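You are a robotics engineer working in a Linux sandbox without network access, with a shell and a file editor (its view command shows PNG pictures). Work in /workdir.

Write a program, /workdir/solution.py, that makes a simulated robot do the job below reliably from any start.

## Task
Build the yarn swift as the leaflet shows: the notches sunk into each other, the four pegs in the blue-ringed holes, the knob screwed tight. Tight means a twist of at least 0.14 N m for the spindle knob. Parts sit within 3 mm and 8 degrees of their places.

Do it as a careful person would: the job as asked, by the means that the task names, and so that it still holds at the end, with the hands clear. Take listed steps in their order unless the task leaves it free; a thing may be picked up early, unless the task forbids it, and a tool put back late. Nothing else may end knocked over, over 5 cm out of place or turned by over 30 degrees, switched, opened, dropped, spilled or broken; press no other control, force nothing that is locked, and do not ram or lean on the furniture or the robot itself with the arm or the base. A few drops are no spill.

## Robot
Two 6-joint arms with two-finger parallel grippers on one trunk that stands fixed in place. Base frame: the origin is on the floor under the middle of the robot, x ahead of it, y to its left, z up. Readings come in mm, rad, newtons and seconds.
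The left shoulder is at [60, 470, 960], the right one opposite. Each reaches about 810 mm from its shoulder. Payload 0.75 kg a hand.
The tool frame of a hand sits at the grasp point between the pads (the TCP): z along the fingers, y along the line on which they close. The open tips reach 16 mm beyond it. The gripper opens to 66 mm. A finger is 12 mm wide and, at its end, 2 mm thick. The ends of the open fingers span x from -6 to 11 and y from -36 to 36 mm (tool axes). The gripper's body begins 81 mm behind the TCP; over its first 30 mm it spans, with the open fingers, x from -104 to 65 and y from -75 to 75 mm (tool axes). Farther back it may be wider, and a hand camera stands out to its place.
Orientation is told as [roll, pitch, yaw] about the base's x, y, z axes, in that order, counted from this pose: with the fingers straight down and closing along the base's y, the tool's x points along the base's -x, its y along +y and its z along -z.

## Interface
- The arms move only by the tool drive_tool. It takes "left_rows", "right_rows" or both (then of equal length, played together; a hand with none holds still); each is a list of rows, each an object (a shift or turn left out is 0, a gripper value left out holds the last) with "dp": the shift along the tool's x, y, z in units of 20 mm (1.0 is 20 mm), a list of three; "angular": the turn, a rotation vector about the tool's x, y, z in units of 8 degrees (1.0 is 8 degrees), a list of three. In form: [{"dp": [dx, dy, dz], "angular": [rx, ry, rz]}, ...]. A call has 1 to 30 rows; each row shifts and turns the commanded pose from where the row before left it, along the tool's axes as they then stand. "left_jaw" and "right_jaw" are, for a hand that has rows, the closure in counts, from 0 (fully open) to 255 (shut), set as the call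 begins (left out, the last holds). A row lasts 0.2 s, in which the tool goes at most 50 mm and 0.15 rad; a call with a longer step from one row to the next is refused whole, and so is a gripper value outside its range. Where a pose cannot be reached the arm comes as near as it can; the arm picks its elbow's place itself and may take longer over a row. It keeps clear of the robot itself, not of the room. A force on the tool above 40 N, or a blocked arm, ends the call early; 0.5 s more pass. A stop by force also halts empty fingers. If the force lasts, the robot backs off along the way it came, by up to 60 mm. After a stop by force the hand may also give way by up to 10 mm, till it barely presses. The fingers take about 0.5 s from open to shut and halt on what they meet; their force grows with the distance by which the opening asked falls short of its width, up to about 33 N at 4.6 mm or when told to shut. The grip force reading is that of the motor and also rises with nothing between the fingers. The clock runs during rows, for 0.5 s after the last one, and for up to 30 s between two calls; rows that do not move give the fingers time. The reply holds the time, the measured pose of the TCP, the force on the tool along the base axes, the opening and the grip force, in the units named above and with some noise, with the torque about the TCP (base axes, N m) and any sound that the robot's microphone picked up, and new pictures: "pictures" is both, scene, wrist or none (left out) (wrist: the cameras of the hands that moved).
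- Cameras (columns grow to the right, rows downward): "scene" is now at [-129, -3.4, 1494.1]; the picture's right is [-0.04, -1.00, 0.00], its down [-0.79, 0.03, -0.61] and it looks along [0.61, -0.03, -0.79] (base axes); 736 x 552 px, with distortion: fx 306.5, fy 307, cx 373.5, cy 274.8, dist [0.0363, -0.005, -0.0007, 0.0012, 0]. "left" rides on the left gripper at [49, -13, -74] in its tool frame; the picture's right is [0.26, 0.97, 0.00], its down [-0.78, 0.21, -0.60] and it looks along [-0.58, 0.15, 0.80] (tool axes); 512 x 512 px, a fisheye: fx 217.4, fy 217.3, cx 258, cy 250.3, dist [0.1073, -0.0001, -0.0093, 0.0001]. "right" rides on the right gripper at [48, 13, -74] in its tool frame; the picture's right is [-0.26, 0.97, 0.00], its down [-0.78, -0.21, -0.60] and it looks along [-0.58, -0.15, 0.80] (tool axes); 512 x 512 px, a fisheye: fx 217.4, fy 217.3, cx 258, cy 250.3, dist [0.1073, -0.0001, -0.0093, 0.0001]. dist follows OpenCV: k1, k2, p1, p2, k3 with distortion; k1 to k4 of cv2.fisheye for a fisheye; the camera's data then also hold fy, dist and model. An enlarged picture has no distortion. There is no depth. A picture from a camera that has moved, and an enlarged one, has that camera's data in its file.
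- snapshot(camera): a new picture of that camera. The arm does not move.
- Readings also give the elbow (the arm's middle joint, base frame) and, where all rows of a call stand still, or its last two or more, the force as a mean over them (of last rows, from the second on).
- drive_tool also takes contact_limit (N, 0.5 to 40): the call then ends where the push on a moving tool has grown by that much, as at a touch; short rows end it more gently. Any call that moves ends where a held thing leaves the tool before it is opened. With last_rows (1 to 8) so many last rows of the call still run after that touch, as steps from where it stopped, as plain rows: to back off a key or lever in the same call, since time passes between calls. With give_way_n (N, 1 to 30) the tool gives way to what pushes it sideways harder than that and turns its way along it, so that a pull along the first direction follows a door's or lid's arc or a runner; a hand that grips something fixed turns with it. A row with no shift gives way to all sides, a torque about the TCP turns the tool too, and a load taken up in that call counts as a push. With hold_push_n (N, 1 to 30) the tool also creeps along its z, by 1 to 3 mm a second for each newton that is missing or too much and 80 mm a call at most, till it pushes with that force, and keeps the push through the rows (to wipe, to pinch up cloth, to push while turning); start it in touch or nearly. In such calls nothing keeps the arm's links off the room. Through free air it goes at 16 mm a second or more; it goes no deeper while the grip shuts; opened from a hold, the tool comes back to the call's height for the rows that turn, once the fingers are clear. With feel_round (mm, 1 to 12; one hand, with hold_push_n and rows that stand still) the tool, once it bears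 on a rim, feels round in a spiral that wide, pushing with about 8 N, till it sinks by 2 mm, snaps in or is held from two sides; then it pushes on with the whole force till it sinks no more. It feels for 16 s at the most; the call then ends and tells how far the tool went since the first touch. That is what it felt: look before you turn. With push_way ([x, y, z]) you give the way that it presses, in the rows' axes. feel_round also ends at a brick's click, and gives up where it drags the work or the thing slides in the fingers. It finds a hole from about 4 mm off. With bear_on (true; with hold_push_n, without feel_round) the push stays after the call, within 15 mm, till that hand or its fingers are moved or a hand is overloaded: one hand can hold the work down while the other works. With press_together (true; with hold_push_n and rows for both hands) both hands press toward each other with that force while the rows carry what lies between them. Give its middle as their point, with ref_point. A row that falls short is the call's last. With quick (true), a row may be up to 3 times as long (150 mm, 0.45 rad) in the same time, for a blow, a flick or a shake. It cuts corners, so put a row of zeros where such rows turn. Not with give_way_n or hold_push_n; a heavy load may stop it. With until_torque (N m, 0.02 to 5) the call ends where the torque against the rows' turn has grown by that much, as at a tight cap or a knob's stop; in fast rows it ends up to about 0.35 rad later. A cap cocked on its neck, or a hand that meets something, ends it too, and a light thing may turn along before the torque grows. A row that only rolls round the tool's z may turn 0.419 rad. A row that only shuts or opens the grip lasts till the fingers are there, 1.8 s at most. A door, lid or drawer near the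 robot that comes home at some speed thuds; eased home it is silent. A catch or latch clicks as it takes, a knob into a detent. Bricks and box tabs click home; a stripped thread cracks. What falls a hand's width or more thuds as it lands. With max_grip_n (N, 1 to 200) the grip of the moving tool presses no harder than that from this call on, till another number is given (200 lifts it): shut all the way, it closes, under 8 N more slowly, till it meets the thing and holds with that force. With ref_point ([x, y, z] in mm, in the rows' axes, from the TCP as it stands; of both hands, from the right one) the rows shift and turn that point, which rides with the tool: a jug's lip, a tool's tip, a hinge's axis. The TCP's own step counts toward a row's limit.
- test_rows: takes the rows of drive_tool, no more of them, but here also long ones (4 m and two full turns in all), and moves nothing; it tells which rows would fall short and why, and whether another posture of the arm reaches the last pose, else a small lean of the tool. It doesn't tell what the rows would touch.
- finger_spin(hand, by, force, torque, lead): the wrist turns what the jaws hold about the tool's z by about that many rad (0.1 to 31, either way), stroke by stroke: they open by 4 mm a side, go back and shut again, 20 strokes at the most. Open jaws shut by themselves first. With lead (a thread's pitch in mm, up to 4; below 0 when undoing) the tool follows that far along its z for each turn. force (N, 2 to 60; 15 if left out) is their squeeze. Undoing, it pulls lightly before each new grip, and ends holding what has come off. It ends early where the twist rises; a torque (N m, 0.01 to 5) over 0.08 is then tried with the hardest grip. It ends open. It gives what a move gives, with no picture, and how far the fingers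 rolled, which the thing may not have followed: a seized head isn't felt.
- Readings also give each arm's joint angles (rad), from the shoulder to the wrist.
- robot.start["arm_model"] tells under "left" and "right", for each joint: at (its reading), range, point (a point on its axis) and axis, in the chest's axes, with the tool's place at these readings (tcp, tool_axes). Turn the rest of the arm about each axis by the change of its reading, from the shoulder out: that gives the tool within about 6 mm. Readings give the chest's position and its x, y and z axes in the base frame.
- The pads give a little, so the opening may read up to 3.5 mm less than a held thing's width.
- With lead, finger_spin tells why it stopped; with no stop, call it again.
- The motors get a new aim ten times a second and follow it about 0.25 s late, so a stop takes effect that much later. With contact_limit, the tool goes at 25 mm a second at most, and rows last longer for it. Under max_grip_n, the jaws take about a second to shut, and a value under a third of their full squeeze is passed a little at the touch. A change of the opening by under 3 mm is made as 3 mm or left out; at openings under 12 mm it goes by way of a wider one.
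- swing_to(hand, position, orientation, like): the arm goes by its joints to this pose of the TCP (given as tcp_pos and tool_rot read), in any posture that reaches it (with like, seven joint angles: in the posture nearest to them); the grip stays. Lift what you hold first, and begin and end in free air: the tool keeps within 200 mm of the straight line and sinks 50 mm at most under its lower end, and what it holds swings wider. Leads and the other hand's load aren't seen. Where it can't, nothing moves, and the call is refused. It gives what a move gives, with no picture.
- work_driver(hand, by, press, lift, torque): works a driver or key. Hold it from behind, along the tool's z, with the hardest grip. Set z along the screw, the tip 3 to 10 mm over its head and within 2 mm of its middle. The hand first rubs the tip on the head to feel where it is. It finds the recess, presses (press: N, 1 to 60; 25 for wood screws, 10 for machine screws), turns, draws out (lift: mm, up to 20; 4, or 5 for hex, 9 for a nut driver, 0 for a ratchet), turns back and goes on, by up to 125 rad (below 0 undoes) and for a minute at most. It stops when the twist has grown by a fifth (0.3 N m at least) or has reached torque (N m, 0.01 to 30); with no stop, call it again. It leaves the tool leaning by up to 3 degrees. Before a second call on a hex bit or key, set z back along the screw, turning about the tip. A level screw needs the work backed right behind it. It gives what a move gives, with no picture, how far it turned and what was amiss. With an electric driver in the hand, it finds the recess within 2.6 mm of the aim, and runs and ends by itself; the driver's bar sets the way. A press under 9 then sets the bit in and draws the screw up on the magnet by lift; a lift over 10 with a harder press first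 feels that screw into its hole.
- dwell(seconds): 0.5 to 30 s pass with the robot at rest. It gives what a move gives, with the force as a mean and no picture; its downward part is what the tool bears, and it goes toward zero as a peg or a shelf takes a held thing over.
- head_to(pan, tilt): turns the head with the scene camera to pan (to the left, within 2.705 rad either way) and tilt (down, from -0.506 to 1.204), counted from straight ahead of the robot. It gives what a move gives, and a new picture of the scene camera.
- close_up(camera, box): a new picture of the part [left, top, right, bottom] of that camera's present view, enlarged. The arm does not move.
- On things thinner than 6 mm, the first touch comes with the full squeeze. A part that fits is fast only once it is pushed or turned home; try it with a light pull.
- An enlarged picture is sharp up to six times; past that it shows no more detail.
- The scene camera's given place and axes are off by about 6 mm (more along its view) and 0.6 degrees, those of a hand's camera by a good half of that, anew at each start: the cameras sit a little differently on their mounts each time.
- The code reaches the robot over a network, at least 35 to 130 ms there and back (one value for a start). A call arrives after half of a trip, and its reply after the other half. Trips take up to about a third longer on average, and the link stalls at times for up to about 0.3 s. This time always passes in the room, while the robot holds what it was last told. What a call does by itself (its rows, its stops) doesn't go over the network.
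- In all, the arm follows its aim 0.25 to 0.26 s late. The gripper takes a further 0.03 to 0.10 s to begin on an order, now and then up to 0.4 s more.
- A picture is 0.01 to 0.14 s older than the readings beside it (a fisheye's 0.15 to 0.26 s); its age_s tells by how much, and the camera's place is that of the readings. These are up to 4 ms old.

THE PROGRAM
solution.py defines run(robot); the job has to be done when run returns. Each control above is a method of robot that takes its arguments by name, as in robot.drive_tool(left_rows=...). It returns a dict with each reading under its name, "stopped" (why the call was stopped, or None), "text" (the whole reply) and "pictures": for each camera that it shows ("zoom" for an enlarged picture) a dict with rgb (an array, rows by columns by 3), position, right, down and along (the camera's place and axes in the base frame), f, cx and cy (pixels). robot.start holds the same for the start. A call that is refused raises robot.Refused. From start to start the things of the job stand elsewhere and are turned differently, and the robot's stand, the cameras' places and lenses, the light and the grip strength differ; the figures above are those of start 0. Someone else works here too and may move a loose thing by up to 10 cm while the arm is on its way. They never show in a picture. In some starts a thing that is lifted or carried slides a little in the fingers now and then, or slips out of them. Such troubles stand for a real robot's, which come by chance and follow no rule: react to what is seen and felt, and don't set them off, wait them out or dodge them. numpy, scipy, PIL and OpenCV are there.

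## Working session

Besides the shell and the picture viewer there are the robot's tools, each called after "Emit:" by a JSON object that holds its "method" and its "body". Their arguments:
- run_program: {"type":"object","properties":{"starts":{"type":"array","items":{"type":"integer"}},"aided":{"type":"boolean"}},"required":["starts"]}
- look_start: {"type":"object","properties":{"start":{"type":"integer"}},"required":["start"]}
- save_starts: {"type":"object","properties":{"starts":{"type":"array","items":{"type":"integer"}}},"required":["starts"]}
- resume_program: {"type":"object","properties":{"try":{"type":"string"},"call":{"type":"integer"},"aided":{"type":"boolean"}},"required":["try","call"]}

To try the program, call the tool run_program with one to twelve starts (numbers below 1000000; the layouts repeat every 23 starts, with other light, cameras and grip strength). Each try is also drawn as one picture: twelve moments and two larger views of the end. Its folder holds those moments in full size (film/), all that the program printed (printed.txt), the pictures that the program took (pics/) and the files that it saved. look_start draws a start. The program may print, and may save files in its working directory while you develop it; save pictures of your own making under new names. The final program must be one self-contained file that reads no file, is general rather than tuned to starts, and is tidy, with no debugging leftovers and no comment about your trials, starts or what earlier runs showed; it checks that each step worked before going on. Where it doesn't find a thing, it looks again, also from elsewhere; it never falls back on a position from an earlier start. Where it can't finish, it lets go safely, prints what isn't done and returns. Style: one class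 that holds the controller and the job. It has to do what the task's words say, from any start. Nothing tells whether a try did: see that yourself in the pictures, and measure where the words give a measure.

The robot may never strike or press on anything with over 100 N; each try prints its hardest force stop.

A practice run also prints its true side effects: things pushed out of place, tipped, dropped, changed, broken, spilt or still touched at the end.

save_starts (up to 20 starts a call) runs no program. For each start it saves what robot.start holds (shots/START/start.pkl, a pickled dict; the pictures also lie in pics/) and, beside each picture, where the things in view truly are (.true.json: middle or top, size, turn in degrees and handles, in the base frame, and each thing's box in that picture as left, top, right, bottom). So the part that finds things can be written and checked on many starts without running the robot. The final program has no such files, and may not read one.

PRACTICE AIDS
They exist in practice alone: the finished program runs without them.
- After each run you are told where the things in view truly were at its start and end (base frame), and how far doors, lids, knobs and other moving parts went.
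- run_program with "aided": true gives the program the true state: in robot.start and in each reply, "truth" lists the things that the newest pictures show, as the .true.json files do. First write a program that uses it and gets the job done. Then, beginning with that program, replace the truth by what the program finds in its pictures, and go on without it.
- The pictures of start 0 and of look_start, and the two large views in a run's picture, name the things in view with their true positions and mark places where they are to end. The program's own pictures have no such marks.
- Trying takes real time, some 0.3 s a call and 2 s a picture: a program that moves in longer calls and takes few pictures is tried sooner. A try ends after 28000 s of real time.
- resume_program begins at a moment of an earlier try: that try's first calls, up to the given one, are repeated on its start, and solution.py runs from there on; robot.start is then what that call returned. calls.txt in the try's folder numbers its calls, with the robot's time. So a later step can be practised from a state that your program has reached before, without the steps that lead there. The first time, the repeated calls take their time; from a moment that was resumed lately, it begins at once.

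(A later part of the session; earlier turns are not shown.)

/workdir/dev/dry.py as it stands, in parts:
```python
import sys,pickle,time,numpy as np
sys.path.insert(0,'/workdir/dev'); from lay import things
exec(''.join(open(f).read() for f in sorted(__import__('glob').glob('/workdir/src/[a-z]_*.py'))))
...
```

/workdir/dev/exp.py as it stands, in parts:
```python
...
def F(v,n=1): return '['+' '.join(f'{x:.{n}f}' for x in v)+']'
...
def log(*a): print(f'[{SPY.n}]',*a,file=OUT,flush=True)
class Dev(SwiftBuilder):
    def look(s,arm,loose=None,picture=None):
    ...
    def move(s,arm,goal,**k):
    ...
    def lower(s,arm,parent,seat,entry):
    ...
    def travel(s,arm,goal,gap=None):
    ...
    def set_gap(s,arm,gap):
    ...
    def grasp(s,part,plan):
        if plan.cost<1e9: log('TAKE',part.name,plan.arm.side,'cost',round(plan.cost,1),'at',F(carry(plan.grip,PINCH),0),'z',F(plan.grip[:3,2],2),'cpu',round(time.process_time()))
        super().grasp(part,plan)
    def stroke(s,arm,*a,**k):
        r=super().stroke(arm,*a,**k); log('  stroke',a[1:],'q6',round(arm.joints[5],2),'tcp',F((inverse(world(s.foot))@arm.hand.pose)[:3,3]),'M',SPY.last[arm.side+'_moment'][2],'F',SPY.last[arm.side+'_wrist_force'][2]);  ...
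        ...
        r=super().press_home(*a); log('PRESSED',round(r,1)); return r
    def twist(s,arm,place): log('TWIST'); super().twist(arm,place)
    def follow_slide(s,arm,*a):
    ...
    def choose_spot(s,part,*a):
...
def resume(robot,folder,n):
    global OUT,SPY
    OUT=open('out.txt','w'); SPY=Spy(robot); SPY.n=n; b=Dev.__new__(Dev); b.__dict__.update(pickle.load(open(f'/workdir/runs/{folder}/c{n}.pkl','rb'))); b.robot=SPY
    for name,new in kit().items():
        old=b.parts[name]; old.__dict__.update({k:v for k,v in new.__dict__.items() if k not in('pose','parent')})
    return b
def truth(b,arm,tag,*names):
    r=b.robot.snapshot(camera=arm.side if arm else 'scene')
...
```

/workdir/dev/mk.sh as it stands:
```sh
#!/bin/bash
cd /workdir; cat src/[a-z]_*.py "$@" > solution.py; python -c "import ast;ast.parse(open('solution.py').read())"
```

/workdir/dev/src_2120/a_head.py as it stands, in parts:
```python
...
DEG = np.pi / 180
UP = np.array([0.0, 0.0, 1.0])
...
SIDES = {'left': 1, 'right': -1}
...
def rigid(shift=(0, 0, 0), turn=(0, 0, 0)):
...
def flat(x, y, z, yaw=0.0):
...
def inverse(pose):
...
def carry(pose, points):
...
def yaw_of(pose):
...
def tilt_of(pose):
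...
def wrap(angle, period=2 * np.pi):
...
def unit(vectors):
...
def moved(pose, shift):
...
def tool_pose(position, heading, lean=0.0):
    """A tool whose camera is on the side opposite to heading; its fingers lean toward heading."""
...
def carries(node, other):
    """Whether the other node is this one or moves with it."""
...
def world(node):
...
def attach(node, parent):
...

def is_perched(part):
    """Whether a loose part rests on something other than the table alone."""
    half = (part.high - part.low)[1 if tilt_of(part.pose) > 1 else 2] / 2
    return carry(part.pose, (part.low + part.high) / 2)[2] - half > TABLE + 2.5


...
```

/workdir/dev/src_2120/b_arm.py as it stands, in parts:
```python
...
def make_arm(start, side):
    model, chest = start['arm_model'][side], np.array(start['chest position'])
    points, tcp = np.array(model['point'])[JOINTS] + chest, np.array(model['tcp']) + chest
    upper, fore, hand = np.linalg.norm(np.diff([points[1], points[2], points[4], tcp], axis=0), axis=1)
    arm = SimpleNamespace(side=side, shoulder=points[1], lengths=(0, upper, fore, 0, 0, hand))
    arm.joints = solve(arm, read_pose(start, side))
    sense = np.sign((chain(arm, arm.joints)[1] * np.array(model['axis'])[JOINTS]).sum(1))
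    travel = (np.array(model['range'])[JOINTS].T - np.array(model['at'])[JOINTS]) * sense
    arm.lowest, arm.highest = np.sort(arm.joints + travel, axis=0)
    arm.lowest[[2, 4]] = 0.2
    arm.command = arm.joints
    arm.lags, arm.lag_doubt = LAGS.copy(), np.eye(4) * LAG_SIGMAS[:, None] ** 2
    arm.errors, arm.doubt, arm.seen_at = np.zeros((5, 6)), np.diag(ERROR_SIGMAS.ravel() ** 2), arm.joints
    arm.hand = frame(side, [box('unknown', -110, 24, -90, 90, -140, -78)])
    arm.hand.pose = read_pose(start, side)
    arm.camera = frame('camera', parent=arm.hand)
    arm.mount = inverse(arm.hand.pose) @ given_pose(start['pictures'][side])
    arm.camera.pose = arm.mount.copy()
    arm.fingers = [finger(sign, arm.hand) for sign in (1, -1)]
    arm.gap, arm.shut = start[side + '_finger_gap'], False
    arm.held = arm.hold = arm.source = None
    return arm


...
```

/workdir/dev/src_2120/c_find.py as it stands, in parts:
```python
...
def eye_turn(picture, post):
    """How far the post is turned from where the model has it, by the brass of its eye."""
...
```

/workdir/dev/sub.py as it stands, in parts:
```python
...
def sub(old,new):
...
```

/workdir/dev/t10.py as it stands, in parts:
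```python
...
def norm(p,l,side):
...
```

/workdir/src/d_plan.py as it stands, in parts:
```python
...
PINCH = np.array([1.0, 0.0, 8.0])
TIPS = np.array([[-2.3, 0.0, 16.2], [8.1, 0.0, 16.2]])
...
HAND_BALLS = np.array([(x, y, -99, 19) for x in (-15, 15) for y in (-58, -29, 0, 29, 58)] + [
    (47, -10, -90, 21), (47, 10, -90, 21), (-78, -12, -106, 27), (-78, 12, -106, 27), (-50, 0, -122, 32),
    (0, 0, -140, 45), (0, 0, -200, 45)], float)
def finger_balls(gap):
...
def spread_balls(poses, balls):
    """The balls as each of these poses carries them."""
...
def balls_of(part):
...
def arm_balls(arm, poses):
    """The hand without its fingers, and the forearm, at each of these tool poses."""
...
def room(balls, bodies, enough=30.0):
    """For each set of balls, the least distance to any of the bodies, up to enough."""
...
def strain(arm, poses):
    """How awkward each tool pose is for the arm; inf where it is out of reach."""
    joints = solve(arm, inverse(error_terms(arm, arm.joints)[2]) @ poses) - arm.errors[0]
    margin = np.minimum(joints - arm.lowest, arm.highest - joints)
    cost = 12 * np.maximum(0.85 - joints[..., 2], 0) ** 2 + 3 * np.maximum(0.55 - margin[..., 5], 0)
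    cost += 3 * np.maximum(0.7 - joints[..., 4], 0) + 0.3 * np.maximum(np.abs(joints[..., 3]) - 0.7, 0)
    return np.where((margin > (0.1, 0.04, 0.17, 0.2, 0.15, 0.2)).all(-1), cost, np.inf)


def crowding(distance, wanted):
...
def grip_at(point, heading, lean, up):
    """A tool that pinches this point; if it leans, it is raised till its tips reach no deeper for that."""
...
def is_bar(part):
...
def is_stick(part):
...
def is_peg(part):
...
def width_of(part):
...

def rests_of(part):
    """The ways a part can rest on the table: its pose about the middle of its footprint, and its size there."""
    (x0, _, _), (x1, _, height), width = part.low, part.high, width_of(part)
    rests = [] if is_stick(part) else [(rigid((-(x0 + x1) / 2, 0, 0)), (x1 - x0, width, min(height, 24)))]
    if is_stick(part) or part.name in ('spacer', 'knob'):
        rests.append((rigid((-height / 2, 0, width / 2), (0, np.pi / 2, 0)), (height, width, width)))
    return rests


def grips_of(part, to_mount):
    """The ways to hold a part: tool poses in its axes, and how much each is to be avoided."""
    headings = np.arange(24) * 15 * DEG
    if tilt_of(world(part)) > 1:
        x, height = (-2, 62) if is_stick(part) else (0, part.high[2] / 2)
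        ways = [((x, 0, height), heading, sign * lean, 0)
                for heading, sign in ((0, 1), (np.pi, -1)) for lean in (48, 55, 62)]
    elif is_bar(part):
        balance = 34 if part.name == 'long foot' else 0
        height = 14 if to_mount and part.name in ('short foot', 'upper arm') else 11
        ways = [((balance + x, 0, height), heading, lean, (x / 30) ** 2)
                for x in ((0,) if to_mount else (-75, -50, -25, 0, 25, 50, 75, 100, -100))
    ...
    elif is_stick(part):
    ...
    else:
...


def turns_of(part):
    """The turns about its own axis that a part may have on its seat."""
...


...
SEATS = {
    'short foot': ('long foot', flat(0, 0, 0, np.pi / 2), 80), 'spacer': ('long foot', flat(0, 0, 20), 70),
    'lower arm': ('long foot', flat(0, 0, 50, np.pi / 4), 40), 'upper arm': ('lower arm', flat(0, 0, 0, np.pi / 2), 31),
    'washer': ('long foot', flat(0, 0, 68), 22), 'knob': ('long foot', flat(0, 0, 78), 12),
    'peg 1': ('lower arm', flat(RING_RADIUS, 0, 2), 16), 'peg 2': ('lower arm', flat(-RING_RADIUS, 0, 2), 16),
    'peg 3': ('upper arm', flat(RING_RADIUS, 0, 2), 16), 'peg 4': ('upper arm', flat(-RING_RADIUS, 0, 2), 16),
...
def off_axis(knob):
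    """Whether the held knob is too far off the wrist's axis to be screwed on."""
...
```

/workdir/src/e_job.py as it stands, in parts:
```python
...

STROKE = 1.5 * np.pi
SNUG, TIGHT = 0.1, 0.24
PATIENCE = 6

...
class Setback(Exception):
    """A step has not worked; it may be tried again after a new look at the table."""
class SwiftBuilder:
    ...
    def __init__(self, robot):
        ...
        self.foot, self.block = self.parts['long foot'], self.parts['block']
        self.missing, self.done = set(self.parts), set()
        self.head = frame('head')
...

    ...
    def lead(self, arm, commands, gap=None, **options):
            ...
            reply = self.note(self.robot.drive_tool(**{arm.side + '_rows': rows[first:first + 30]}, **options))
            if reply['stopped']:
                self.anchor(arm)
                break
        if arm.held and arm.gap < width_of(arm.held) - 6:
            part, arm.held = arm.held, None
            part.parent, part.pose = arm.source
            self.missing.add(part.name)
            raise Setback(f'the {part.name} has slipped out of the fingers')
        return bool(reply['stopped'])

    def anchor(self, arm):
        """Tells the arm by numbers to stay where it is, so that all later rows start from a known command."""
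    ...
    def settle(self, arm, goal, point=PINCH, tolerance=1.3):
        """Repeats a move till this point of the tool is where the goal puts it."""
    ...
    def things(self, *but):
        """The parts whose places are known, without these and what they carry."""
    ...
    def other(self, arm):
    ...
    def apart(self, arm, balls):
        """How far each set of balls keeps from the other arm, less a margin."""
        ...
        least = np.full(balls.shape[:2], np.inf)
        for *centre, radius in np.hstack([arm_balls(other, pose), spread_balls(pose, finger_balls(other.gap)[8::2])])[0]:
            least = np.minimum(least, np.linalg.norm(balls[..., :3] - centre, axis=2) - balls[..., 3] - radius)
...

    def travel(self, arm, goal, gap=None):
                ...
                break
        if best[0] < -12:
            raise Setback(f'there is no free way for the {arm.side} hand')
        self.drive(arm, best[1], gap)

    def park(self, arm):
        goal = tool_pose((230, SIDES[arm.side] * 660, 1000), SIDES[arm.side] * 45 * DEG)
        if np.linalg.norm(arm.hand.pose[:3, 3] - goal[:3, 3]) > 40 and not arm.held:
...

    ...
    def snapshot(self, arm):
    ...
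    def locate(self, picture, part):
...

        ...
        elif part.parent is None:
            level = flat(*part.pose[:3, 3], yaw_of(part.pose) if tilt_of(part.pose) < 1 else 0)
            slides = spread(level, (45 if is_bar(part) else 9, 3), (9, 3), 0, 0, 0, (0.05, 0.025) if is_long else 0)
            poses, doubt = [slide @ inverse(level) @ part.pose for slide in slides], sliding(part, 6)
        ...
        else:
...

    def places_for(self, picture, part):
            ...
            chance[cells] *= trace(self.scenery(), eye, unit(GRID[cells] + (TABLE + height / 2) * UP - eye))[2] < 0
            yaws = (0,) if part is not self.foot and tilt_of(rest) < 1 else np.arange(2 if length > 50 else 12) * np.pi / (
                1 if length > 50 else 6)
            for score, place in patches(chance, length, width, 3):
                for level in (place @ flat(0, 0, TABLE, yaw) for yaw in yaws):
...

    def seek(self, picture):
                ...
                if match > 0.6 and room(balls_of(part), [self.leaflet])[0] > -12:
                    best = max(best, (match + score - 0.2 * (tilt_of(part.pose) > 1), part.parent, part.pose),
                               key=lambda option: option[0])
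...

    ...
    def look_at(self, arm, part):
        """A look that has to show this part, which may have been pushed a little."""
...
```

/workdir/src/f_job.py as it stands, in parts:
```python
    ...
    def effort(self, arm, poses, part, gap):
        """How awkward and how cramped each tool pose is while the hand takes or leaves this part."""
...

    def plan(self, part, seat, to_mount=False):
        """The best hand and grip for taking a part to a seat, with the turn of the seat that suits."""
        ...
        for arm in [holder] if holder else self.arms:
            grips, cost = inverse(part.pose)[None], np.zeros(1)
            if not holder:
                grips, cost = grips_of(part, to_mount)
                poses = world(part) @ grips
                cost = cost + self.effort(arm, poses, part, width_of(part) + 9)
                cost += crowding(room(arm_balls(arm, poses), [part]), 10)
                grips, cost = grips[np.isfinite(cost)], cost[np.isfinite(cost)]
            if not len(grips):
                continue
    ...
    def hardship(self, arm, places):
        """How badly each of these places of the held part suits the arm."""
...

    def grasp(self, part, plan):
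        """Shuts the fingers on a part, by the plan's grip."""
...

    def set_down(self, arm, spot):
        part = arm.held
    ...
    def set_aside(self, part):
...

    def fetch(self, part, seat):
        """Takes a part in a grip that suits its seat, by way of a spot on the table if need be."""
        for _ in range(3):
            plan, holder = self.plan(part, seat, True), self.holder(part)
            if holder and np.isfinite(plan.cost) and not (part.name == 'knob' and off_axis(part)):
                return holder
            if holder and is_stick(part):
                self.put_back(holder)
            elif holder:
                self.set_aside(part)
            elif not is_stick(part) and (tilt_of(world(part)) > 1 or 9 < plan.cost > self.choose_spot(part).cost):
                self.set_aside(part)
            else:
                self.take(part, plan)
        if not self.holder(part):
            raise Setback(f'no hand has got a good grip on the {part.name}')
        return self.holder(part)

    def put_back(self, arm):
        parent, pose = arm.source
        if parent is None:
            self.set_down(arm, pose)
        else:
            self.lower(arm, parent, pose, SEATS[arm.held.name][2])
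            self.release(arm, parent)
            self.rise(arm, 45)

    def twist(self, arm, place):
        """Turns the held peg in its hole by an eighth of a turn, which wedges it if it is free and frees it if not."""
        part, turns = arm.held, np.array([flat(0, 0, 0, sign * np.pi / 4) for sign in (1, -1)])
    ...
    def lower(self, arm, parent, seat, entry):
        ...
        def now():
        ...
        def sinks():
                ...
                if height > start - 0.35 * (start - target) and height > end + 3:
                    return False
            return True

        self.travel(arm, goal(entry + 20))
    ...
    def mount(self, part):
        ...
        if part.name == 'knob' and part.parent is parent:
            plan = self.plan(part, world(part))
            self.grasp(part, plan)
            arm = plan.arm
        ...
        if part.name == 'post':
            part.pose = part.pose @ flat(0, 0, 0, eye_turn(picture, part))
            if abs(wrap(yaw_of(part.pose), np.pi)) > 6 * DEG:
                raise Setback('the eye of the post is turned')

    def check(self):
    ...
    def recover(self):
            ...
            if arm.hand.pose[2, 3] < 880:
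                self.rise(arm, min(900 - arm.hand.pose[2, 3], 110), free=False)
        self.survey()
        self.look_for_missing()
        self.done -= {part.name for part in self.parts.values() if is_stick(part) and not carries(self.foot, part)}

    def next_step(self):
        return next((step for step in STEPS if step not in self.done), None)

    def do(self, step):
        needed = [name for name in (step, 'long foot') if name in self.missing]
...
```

View /tmp/m.jpg

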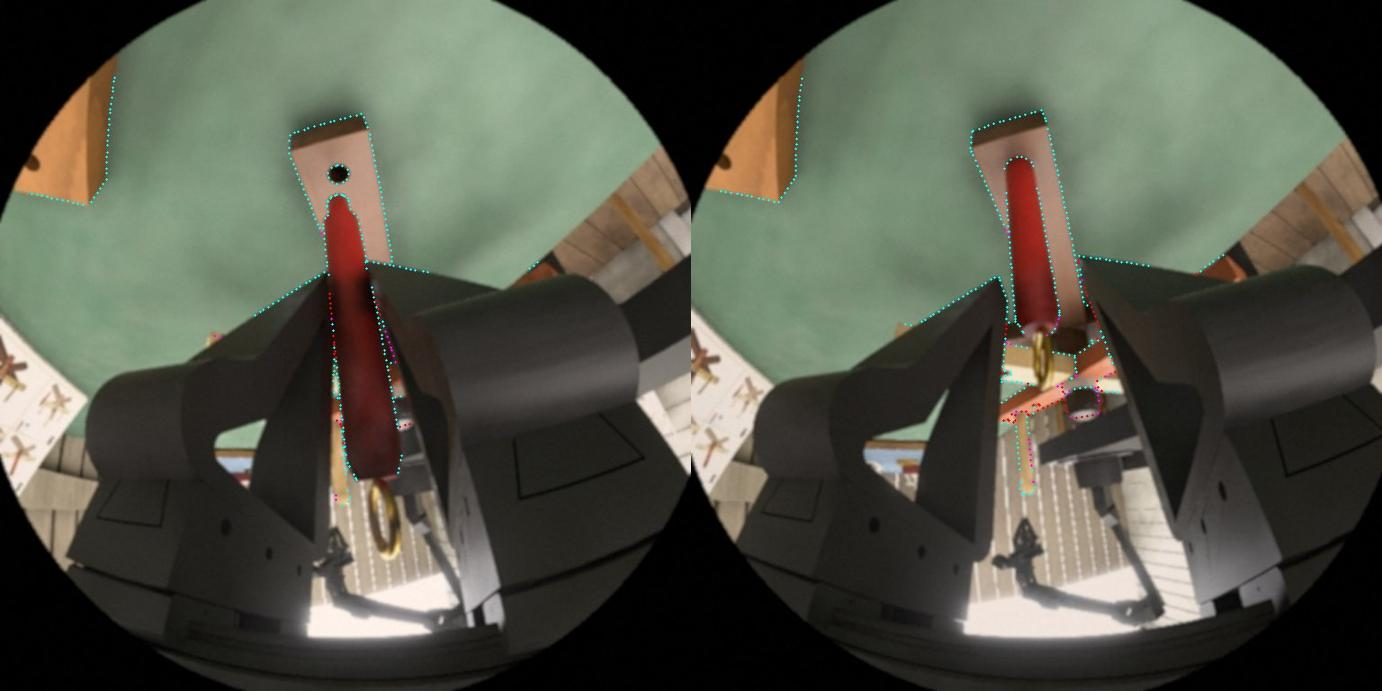

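```bash
cd /workdir; cat > /tmp/e.py <<'E'
import sys; sys.path.insert(0,'/workdir/dev')
from sub import sub
# ---- reach and safety
sub('''            if reply['stopped']:
                self.anchor(arm)
                break
        if arm.held and arm.gap < width_of(arm.held) - 6:
''','''            fell_short = 'out of reach' in reply['text']
            if reply['stopped'] or fell_short:
                self.anchor(arm)
                break
        if arm.held and arm.gap < arm.held_gap - 5:
''')
sub('''has slipped out of the fingers')
''','''has slipped out of the fingers')
        if fell_short:
            raise Setback(f'the {arm.side} hand has fallen short of its aim')
''')
sub("    arm.held = arm.hold = arm.source = None\n","    arm.held = arm.held_gap = arm.hold = arm.source = None\n")
sub('''    return np.where((margin > (0.1, 0.04, 0.17, 0.2, 0.15, 0.2)).all(-1), cost, np.inf)
''','''    cost += 12 * (np.maximum(1 - margin / (0.2, 0.08, 0.2, 0.3, 0.3, 0.3), 0) ** 2).sum(-1)
    return np.where((margin > 0.03).all(-1), cost, np.inf)
''')
sub("        if best[0] < -12:\n","        if best[0] < -12 or np.linalg.norm(poses[-1, :3, 3] - goal[:3, 3]) > 20:\n")
sub("spread_balls(pose, finger_balls(other.gap)[8::2])","spread_balls(pose, finger_balls(other.gap))")
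sub('''                    return False
            return True
''','''                    return False
            return np.hypot(*now()[:2, 3]) < 8
''')
sub("PATIENCE = 6","PATIENCE = 8")
# ---- way out
sub('''    def park(self, arm):
''','''    def way_out(self, pose, gap, part=None):
        """The way, per mm of height, by which the fingers leave a pose, with a part if given: straight up unless
        the stand or the swift overhangs them."""
        balls = spread_balls(pose[None], finger_balls(gap))[0]
        balls = np.vstack([balls, balls_of(part)[0]]) if part else balls
        above = [self.stand] + [body for body in self.things() if is_bar(body) and body.name.endswith('arm') and body.parent]

        def clear(way):
            shifts = np.array([rigid(min(height, 20) * (way - UP) + height * UP) for height in range(20, 130, 10)])
            return room(spread_balls(shifts, balls), [body for body in above if body is not part], 14).min()

        ways = [UP + slant * unit(pose[:3, 0] * (1, 1, 0)) for slant in (0, 0.6, -0.6, 1.2, -1.2, 2, -2)]
        return max(ways, key=lambda way: clear(way) - 4 * np.linalg.norm(way))

    def park(self, arm):
''')
sub("if is_bar(body) and body.name.endswith('arm') and body.parent]","if body.name in ('lower arm', 'upper arm') and body.name in self.done]")
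sub("[body for body in above if body is not part], 14)","above, 14)")
# ---- rests and grips
sub('''def is_perched(part):
    """Whether a loose part rests on something other than the table alone."""
    half = (part.high - part.low)[1 if tilt_of(part.pose) > 1 else 2] / 2
''','''def is_perched(part):
    """Whether a loose part rests on something other than the table alone."""
    half = (part.high - part.low)[np.abs(part.pose[2, :3]).argmax()] / 2
''')
sub('''        rests.append((rigid((-height / 2, 0, width / 2), (0, np.pi / 2, 0)), (height, width, width)))
''','''        rests.append((rigid((-height / 2, 0, width / 2), (0, np.pi / 2, 0)), (height, width, width)))
    for quarters in (1, -1, 2)[:2 if part.name == 'long foot' else 3 * is_bar(part)]:
        size = (x1 - x0, width, part.top) if quarters == 2 else (x1 - x0, part.top, width)
        rests.append((rigid((-(x0 + x1) / 2, 0, (size[2] - part.top) / 2)) @ rolled(part, quarters), size))
''')
sub('''def rests_of(part):''','''def rolled(bar, quarters):
    """A turn of a bar about its long middle line."""
    return rigid(bar.top / 2 * UP, (quarters * np.pi / 2, 0, 0)) @ rigid(-bar.top / 2 * UP)


def rests_of(part):''')
s=open('/workdir/src/d_plan.py').read()
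old=s[s.index('def grips_of('):s.index('def turns_of(')]
new='''def grips_of(part, to_mount, up=UP):
    """The ways to hold a part that lies with this side up: tool poses in its axes, and how much each is to be avoided."""
    headings, face = np.arange(24) * 15 * DEG, np.eye(4)
    if is_bar(part):
        quarters = round(np.arctan2(-up[1], up[2]) / (np.pi / 2))
        face, balance = rolled(part, quarters), 34 if part.name == 'long foot' else 0
        height = 16 if quarters % 2 else 14 if to_mount and part.name in ('short foot', 'upper arm') else 11
        ways = [((balance + x, 0, height), heading, lean, (x / (60 if quarters else 30)) ** 2)
                for x in ((0,) if to_mount else (-75, -50, -25, 0, 25, 50, 75, 100, -100))
                for heading in (0, np.pi) for lean in (-25, -12, 0, 12, 24, 35, 45) if abs(balance + x) > 30 or not quarters]
    elif up[2] < 0.5:
        points = [(0, 0, z) for z in (24, 86)] if is_stick(part) else [(0, 0, part.high[2] / 2)]
        ways = [(point + 2 * up, heading, sign * lean, 0) for point in points
                for heading, sign in ((0, 1), (np.pi, -1)) for lean in (48, 55, 62, 76, 90, 104, 118, 132)]
    elif is_stick(part):
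        ways = [((0, 0, 50), heading, lean, (lean < 20) * 1.0) for heading in headings for lean in (0, 12, 24, 34, 44)]
    elif to_mount and part.name == 'knob':
        ways = [((-PINCH[0] * np.cos(heading), -PINCH[0] * np.sin(heading), 12), heading, 0, 0) for heading in headings]
    else:
        height = {'spacer': 20, 'washer': 9.7, 'knob': 12}[part.name]
        ways = [((0, 0, height), heading, lean, 0) for heading in headings for lean in (-25, 0, 12, 24, 36, 44, 51)]
    grips = face @ np.array([grip_at(point, heading, lean * DEG, up @ face[:3, :3]) for point, heading, lean, _ in ways])
    leans = np.arccos(np.clip(-grips[:, :3, 2] @ up, -1, 1))
    return grips, np.array([way[3] for way in ways]) + (leans / (35 * DEG)) ** 2


def span_of(part, grip):
    """How thick a part is between the fingers."""
    return part.top if is_bar(part) and abs(grip[2, 1]) > 0.7 else width_of(part)


'''
sub(old,new)
sub('''            level = flat(*part.pose[:3, 3], yaw_of(part.pose) if tilt_of(part.pose) < 1 else 0)
''','''            level = flat(*part.pose[:3, 3], yaw_of(part.pose) if is_bar(part) else 0)
''')
sub('''            yaws = (0,) if part is not self.foot and tilt_of(rest) < 1 else np.arange(2 if length > 50 else 12) * np.pi / (
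                1 if length > 50 else 6)
''','''            count = 2 if part is self.foot or is_stick(part) else 12 if tilt_of(rest) > 1 and not is_bar(part) else 1
            yaws = np.arange(count) * 2 * np.pi / count
''')
sub("(match + score - 0.2 * (tilt_of(part.pose) > 1), part.parent, part.pose)","(match + score - (0.04 if is_bar(part) else 0.2) * (tilt_of(part.pose) > 1), part.parent, part.pose)")
# ---- planning
sub('''    def plan(self, part, seat, to_mount=False):''','''    def grips_for(self, arm, part, to_mount):
        """The grips in which this hand can take a part where it lies, and what each costs."""
        grips, cost = grips_of(part, to_mount, world(part)[2, :3])
        poses = world(part) @ grips
        cost += self.effort(arm, poses, part, span_of(part, grips[0]) + 9) + crowding(room(arm_balls(arm, poses), [part]), 10)
        return grips[np.isfinite(cost)], cost[np.isfinite(cost)]

    def easiest_grip(self, part, to_mount=False):
        plans = [SimpleNamespace(cost=cost, arm=arm, grip=grip)
                 for arm in self.arms for grip, cost in zip(*self.grips_for(arm, part, to_mount))]
        return min(plans, key=lambda plan: plan.cost, default=SimpleNamespace(cost=np.inf))

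    def plan(self, part, seat, to_mount=False):''')
sub('''            grips, cost = inverse(part.pose)[None], np.zeros(1)
            if not holder:
                grips, cost = grips_of(part, to_mount)
                poses = world(part) @ grips
                cost = cost + self.effort(arm, poses, part, width_of(part) + 9)
                cost += crowding(room(arm_balls(arm, poses), [part]), 10)
                grips, cost = grips[np.isfinite(cost)], cost[np.isfinite(cost)]
''','''            grips, cost = (inverse(part.pose)[None], np.zeros(1)) if holder else self.grips_for(arm, part, to_mount)
''')
# ---- handling
s=open('/workdir/src/f_job.py').read()
old=s[s.index('    def grasp(self'):s.index('    def set_down(')]
new='''    def shut_on(self, arm, part, width):
        self.set_gap(arm, 0)
        if not width - 5 < arm.gap < width + 2:
            if part.parent is None:
                self.missing.add(part.name)
            raise Setback(f'the fingers missed the {part.name}')

    def grasp(self, part, plan):
        """Shuts the fingers on a part, by the plan's grip. Returns the way by which they came."""
        if not np.isfinite(plan.cost):
            raise Setback(f'no hand can take the {part.name} to its place')
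        arm, grip, width = plan.arm, plan.grip, span_of(part, plan.grip)
        self.park(self.other(arm))
        pose, others = world(part) @ grip, self.things(part) + [self.stand, self.leaflet]
        gap = max(width + np.array([9, 13, 18, 24]), key=lambda gap: min(
            room(spread_balls(pose[None], finger_balls(gap)), others)[0], (gap - width) / 2))
        balls = balls_of(part)[0]
        top = pose[2, 3] + 1 if is_bar(part) else (balls[:, 2] + balls[:, 3]).max()
        rise = top - carry(pose, TIPS)[:, 2].min()
        way = self.way_out(pose, gap, part) if part.parent is None else UP
        self.travel(arm, moved(pose, (rise + 25) * way), gap)
        for height in (rise + 6, 0):
            self.look_at(arm, part)
            goal = moved(world(part) @ grip, height * way)
            self.move(arm, goal, step=8)
            self.settle(arm, goal)
        self.shut_on(arm, part, width)
        return way

    def hold(self, arm, part, grip, source):
        """Notes that the part now goes with this hand, and where it can be put back."""
        attach(part, arm.hand)
        part.pose[1, 3] -= carry(part.pose, carry(grip, PINCH))[1]
        arm.held, arm.held_gap, arm.hold, arm.source = part, arm.gap, part.pose, source

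    def take(self, part, plan):
        """Takes a part by the plan's grip, lifts it and sees how it lies in the fingers."""
        if self.holder(part):
            return
        way = self.grasp(part, plan)
        arm, parent = plan.arm, part.parent
        if not self.is_toppled(part):
            self.homes[part.name] = (parent, part.pose)
        self.hold(arm, part, plan.grip, (parent, part.pose))
        if is_peg(part) and carries(self.foot, parent):
            self.twist(arm, world(part))
        self.move(arm, moved(arm.hand.pose, (30 if is_stick(part) else 20) * way), step=8)
        self.look(arm)

    def release(self, arm, parent):
        part, arm.held = arm.held, None
        self.set_gap(arm, arm.gap + 13)
        attach(part, parent)

    def is_toppled(self, part):
        """Whether a part lies on its side or back, or is held as it was taken from there."""
        return (-1 if self.holder(part) else 1) * part.pose[2, 2] < (0.4 if is_bar(part) else 0.69)

    def hand_over(self, part):
        """Takes up a toppled part and passes it to the other hand, which takes it from its upper side."""
        if not self.holder(part):
            self.take(part, self.easiest_grip(part))
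        giver = self.holder(part)
        taker, sign, gap = self.other(giver), SIDES[giver.side], width_of(part) + 24
        offers = np.array([tool_pose(MEETING, -sign * heading * DEG, lean * DEG) @ flat(0, 0, 0, roll * DEG)
                           for heading in (60, 90) for lean in (45, 68, 90) for roll in range(0, 360, 45)])
        grips, cost = grips_of(part, False)
        balls = spread_balls(world(part) @ grips, np.vstack([finger_balls(gap), finger_balls(width_of(part)), HAND_BALLS]))
        cost += crowding(self.apart(taker, balls) + 2, 15)
        poses = (offers[:, None] @ part.pose @ grips).reshape(-1, 4, 4)
        cost = cost + (strain(taker, poses) - 2 * sign * poses[:, 1, 2] + poses[:, 2, 2]).reshape(len(offers), -1)
        cost += (strain(giver, offers) + 9 * is_bar(part) * np.abs((offers @ part.pose)[:, 2, 0]))[:, None]
        offer, grip = np.unravel_index(cost.argmin(), cost.shape)
        if not np.isfinite(cost.min()):
            self.put_back(giver)
            raise Setback(f'the {part.name} cannot be passed to the other hand')
        self.travel(giver, offers[offer])
        goal = world(part) @ grips[grip]
        self.travel(taker, goal @ flat(0, 0, -60), gap)
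        self.move(taker, goal, step=8)
        self.settle(taker, goal)
        self.shut_on(taker, part, width_of(part))
        giver.held = None
        self.hold(taker, part, grips[grip], self.homes.get(part.name, giver.source))
        self.set_gap(giver, giver.gap + 24)
        self.move(giver, giver.hand.pose @ flat(0, 0, -70))
        self.park(giver)

'''
sub(old,new)
s=open('/workdir/src/f_job.py').read()
old=s[s.index('    def fetch(self'):s.index('    def twist(')]
new='''    def fetch(self, part, seat):
        """Takes a part in a grip that suits its seat, by way of a spot on the table or the other hand if need be."""
        if is_stick(part) and self.is_toppled(part):
            self.hand_over(part)
        for _ in range(5):
            plan, holder = self.plan(part, seat, True), self.holder(part)
            if holder and np.isfinite(plan.cost) and not (part.name == 'knob' and off_axis(part)):
                return holder
            if holder and is_stick(part):
                self.put_back(holder)
            elif holder or self.is_toppled(part) or not is_stick(part) and 9 < plan.cost > self.choose_spot(part).cost:
                self.set_aside(part)
            else:
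                self.take(part, plan)
        raise Setback(f'no hand has got a good grip on the {part.name}')

    def put_back(self, arm):
        parent, pose = arm.source
        if not self.is_toppled(arm.held):
            turns = turns_of(arm.held)
            pose = pose @ turns[self.hardship(arm, world(parent) @ pose @ turns).argmin()]
        if parent is None:
            self.set_down(arm, pose)
        else:
            self.lower(arm, parent, pose, SEATS[arm.held.name][2])
            self.release(arm, parent)
            self.rise(arm, 45)

'''
sub(old,new)
sub("STROKE = 1.5 * np.pi\n","MEETING = (380, 0, 1030)\nSTROKE = 1.5 * np.pi\n")
sub('''            plan = self.plan(part, world(part))
            self.grasp(part, plan)''','''            plan = self.easiest_grip(part, True)
            self.grasp(part, plan)''')
sub('''            part.pose = part.pose @ flat(0, 0, 0, eye_turn(picture, part))
            if abs(wrap(yaw_of(part.pose), np.pi)) > 6 * DEG:
                raise Setback('the eye of the post is turned')
''','''            self.align_eye(arm, part)

    def align_eye(self, arm, post):
        """Looks down on the post and turns it in its hole till its eye stands along the foot."""
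        for _ in range(4):
            self.rise(arm, 80)
            picture = self.snapshot(arm)
            self.look(arm, self.foot, picture)
            turn = eye_turn(picture, post)
            if abs(turn) < 4 * DEG:
                return
            plan = self.easiest_grip(post)
            self.grasp(post, plan)
            arm, place = plan.arm, world(post)
            self.move(arm, place @ flat(0, 0, -1, -turn) @ inverse(place) @ arm.hand.pose, free=False)
            self.set_gap(arm, arm.gap + 13)
            self.rise(arm, 45)
        print('The eye of the post may stand a little askew.')
''')
sub('''                self.rise(arm, min(900 - arm.hand.pose[2, 3], 110), free=False)
''','''                self.move(arm, moved(arm.hand.pose, 20 * self.way_out(arm.hand.pose, arm.gap)), free=False)
                self.rise(arm, min(900 - arm.hand.pose[2, 3], 90), free=False)
            self.anchor(arm)
''')
sub('''if is_stick(part) and not carries(self.foot, part)}
''','''if is_stick(part) and not carries(self.foot, part)}
        for bar in filter(is_bar, self.things()):
            if self.is_toppled(bar):
                self.hand_over(bar)
                self.set_aside(bar)
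''')
E
python /tmp/e.py && python - <<'E'
s=open('/workdir/dev/exp.py').read()
s=s.replace("        super().grasp(part,plan)\n","        r=super().grasp(part,plan)\n        if r[2]<np.linalg.norm(r): log('WAY',F(r))\n        return r\n")
s=s.replace("    return b\ndef truth","    b.__dict__.setdefault('homes',{})\n    for a in b.arms: a.__dict__.setdefault('held_gap',a.gap)\n    return b\ndef truth")
open('/workdir/dev/exp.py','w').write(s)
import sys; sys.path.insert(0,'/workdir/dev')
from sub import sub
sub("self.missing, self.done = set(self.parts), set()","self.missing, self.done, self.homes = set(self.parts), set(), {}")
E
dev/mk.sh dev/exp.py; grep -h -A2 "TAKE \(short\|lower\|upper\|long\)" runs/04[578]*/out.txt | grep -o "| \(short foot\|long foot\|lower arm\|upper arm\) [0-9.]*" | awk '$4>0{print $4}' | sort -n | head -30 | tr '\n' ' '; grep -n "slipped" -A40 runs/048_start131/out.txt | grep -v "  move" | cut -c1-160 | head -30
```

```text
0.45 0.46 0.46 0.46 0.81 0.94 0.95 0.95 0.96 0.96 0.96 0.96 0.96 0.96 0.97 0.97 0.97 0.97 0.97 0.98 0.98 0.98 0.98 0.98 0.98 0.98 0.98 0.98 0.99 0.99 91:[58] SETBACK Setback('the short foot has slipped out of the fingers')
92-[58] RECOVER
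93-[59]   gap  F [1 -1 -1] gap 12.0
95-[62] travel [-1.3 -1.6 -2.3 -0.5 0.2 0.5] F [2 2 -0] gap 12.0
96-[66]   locate short foot None [0.68 93.00] [2.1 -1.5 -0.0 -0.0 0.0 -1.6] at [402 163 740]
97-[66]   locate short foot long foot [0.03 75.00] [0.0 0.1 21.1 -0.1 0.0 -31.0] at [369 -7 761]
98-[66]   locate short foot None [0.68 91.00] [5.2 8.2 0.0 -0.0 -0.0 -0.7] at [415 162 740]
99-[66]   locate short foot None [0.61 93.00] [-46.1 7.1 0.0 0.0 -0.0 -0.7] at [398 164 740]
100-[66] SURVEY missing set() cpu 27
101-[66] STEP short foot t 158.1
102-[66] TAKE short foot left cost 2.2 at [0 0 14] z [0.00 0.00 -1.00] cpu 27
103-[68] travel [2.9 -3.1 1.4 -0.0 -0.3 -0.2] F [-2 1 1] gap 60.0
104-[69] look left hand [0.0 -0.1 -0.1 0.0 -0.0 0.0] | short foot 0.45 [-0.1 -0.4 0.0 0.0 0.0 0.1] 
105-[69]   locate short foot None [0.47 200.00] [-25.1 0.0 0.0 -0.0 0.0 -0.0] at [427 160 740]
106-[69]   locate short foot long foot [0.00 12.00] [0.0 0.0 15.0 0.0 0.0 -32.7] at [369 -7 755]
107-[69]   locate short foot None [0.47 200.00] [16.8 7.1 0.0 -0.0 0.0 -0.6] at [427 160 740]
108-[69]   locate short foot None [0.49 198.00] [-49.7 6.2 0.0 0.0 0.0 -0.6] at [425 160 740]
109-[69] SETBACK Setback('the short foot is not where it was')
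110-[69] RECOVER
112-[72] travel [-0.6 -0.4 -2.2 -0.5 0.1 -0.4] F [2 2 1] gap 60.0
113-[76]   locate short foot None [0.67 91.00] [-13.1 0.2 0.0 -0.0 -0.0 -0.1] at [415 162 740]
114-[76]   locate short foot long foot [0.03 75.00] [-0.0 0.2 20.8 -0.2 -0.1 -31.0] at [369 -7 761]
115-[76]   locate short foot None [0.67 91.00] [5.3 8.0 0.0 -0.0 0.0 -0.7] at [415 162 740]
116-[76]   locate short foot None [0.62 92.00] [-46.2 6.9 0.0 -0.0 -0.0 -0.7] at [398 164 740]
117-[76] SURVEY missing set() cpu 30
118-[76] STEP short foot t 182.3
119-[76] TAKE short foot left cost 2.2 at [0 0 14] z [0.00 0.00 -1.00] cpu 30
120-[78] travel [0.9 -0.1 1.1 -0.2 -0.3 0.0] F [-2 2 1] gap 60.0
121-[79] look left hand [0.1 -0.0 -0.1 0.0 -0.0 0.0] | short foot 0.46 [-2.3 0.4 0.0 -0.0 -0.0 0.1] 
123-[81] look left hand [-0.1 -0.0 0.0 0.0 -0.0 0.0] | short foot 0.45 [1.3 -1.5 0.0 -0.0 0.0 -0.2] 
```

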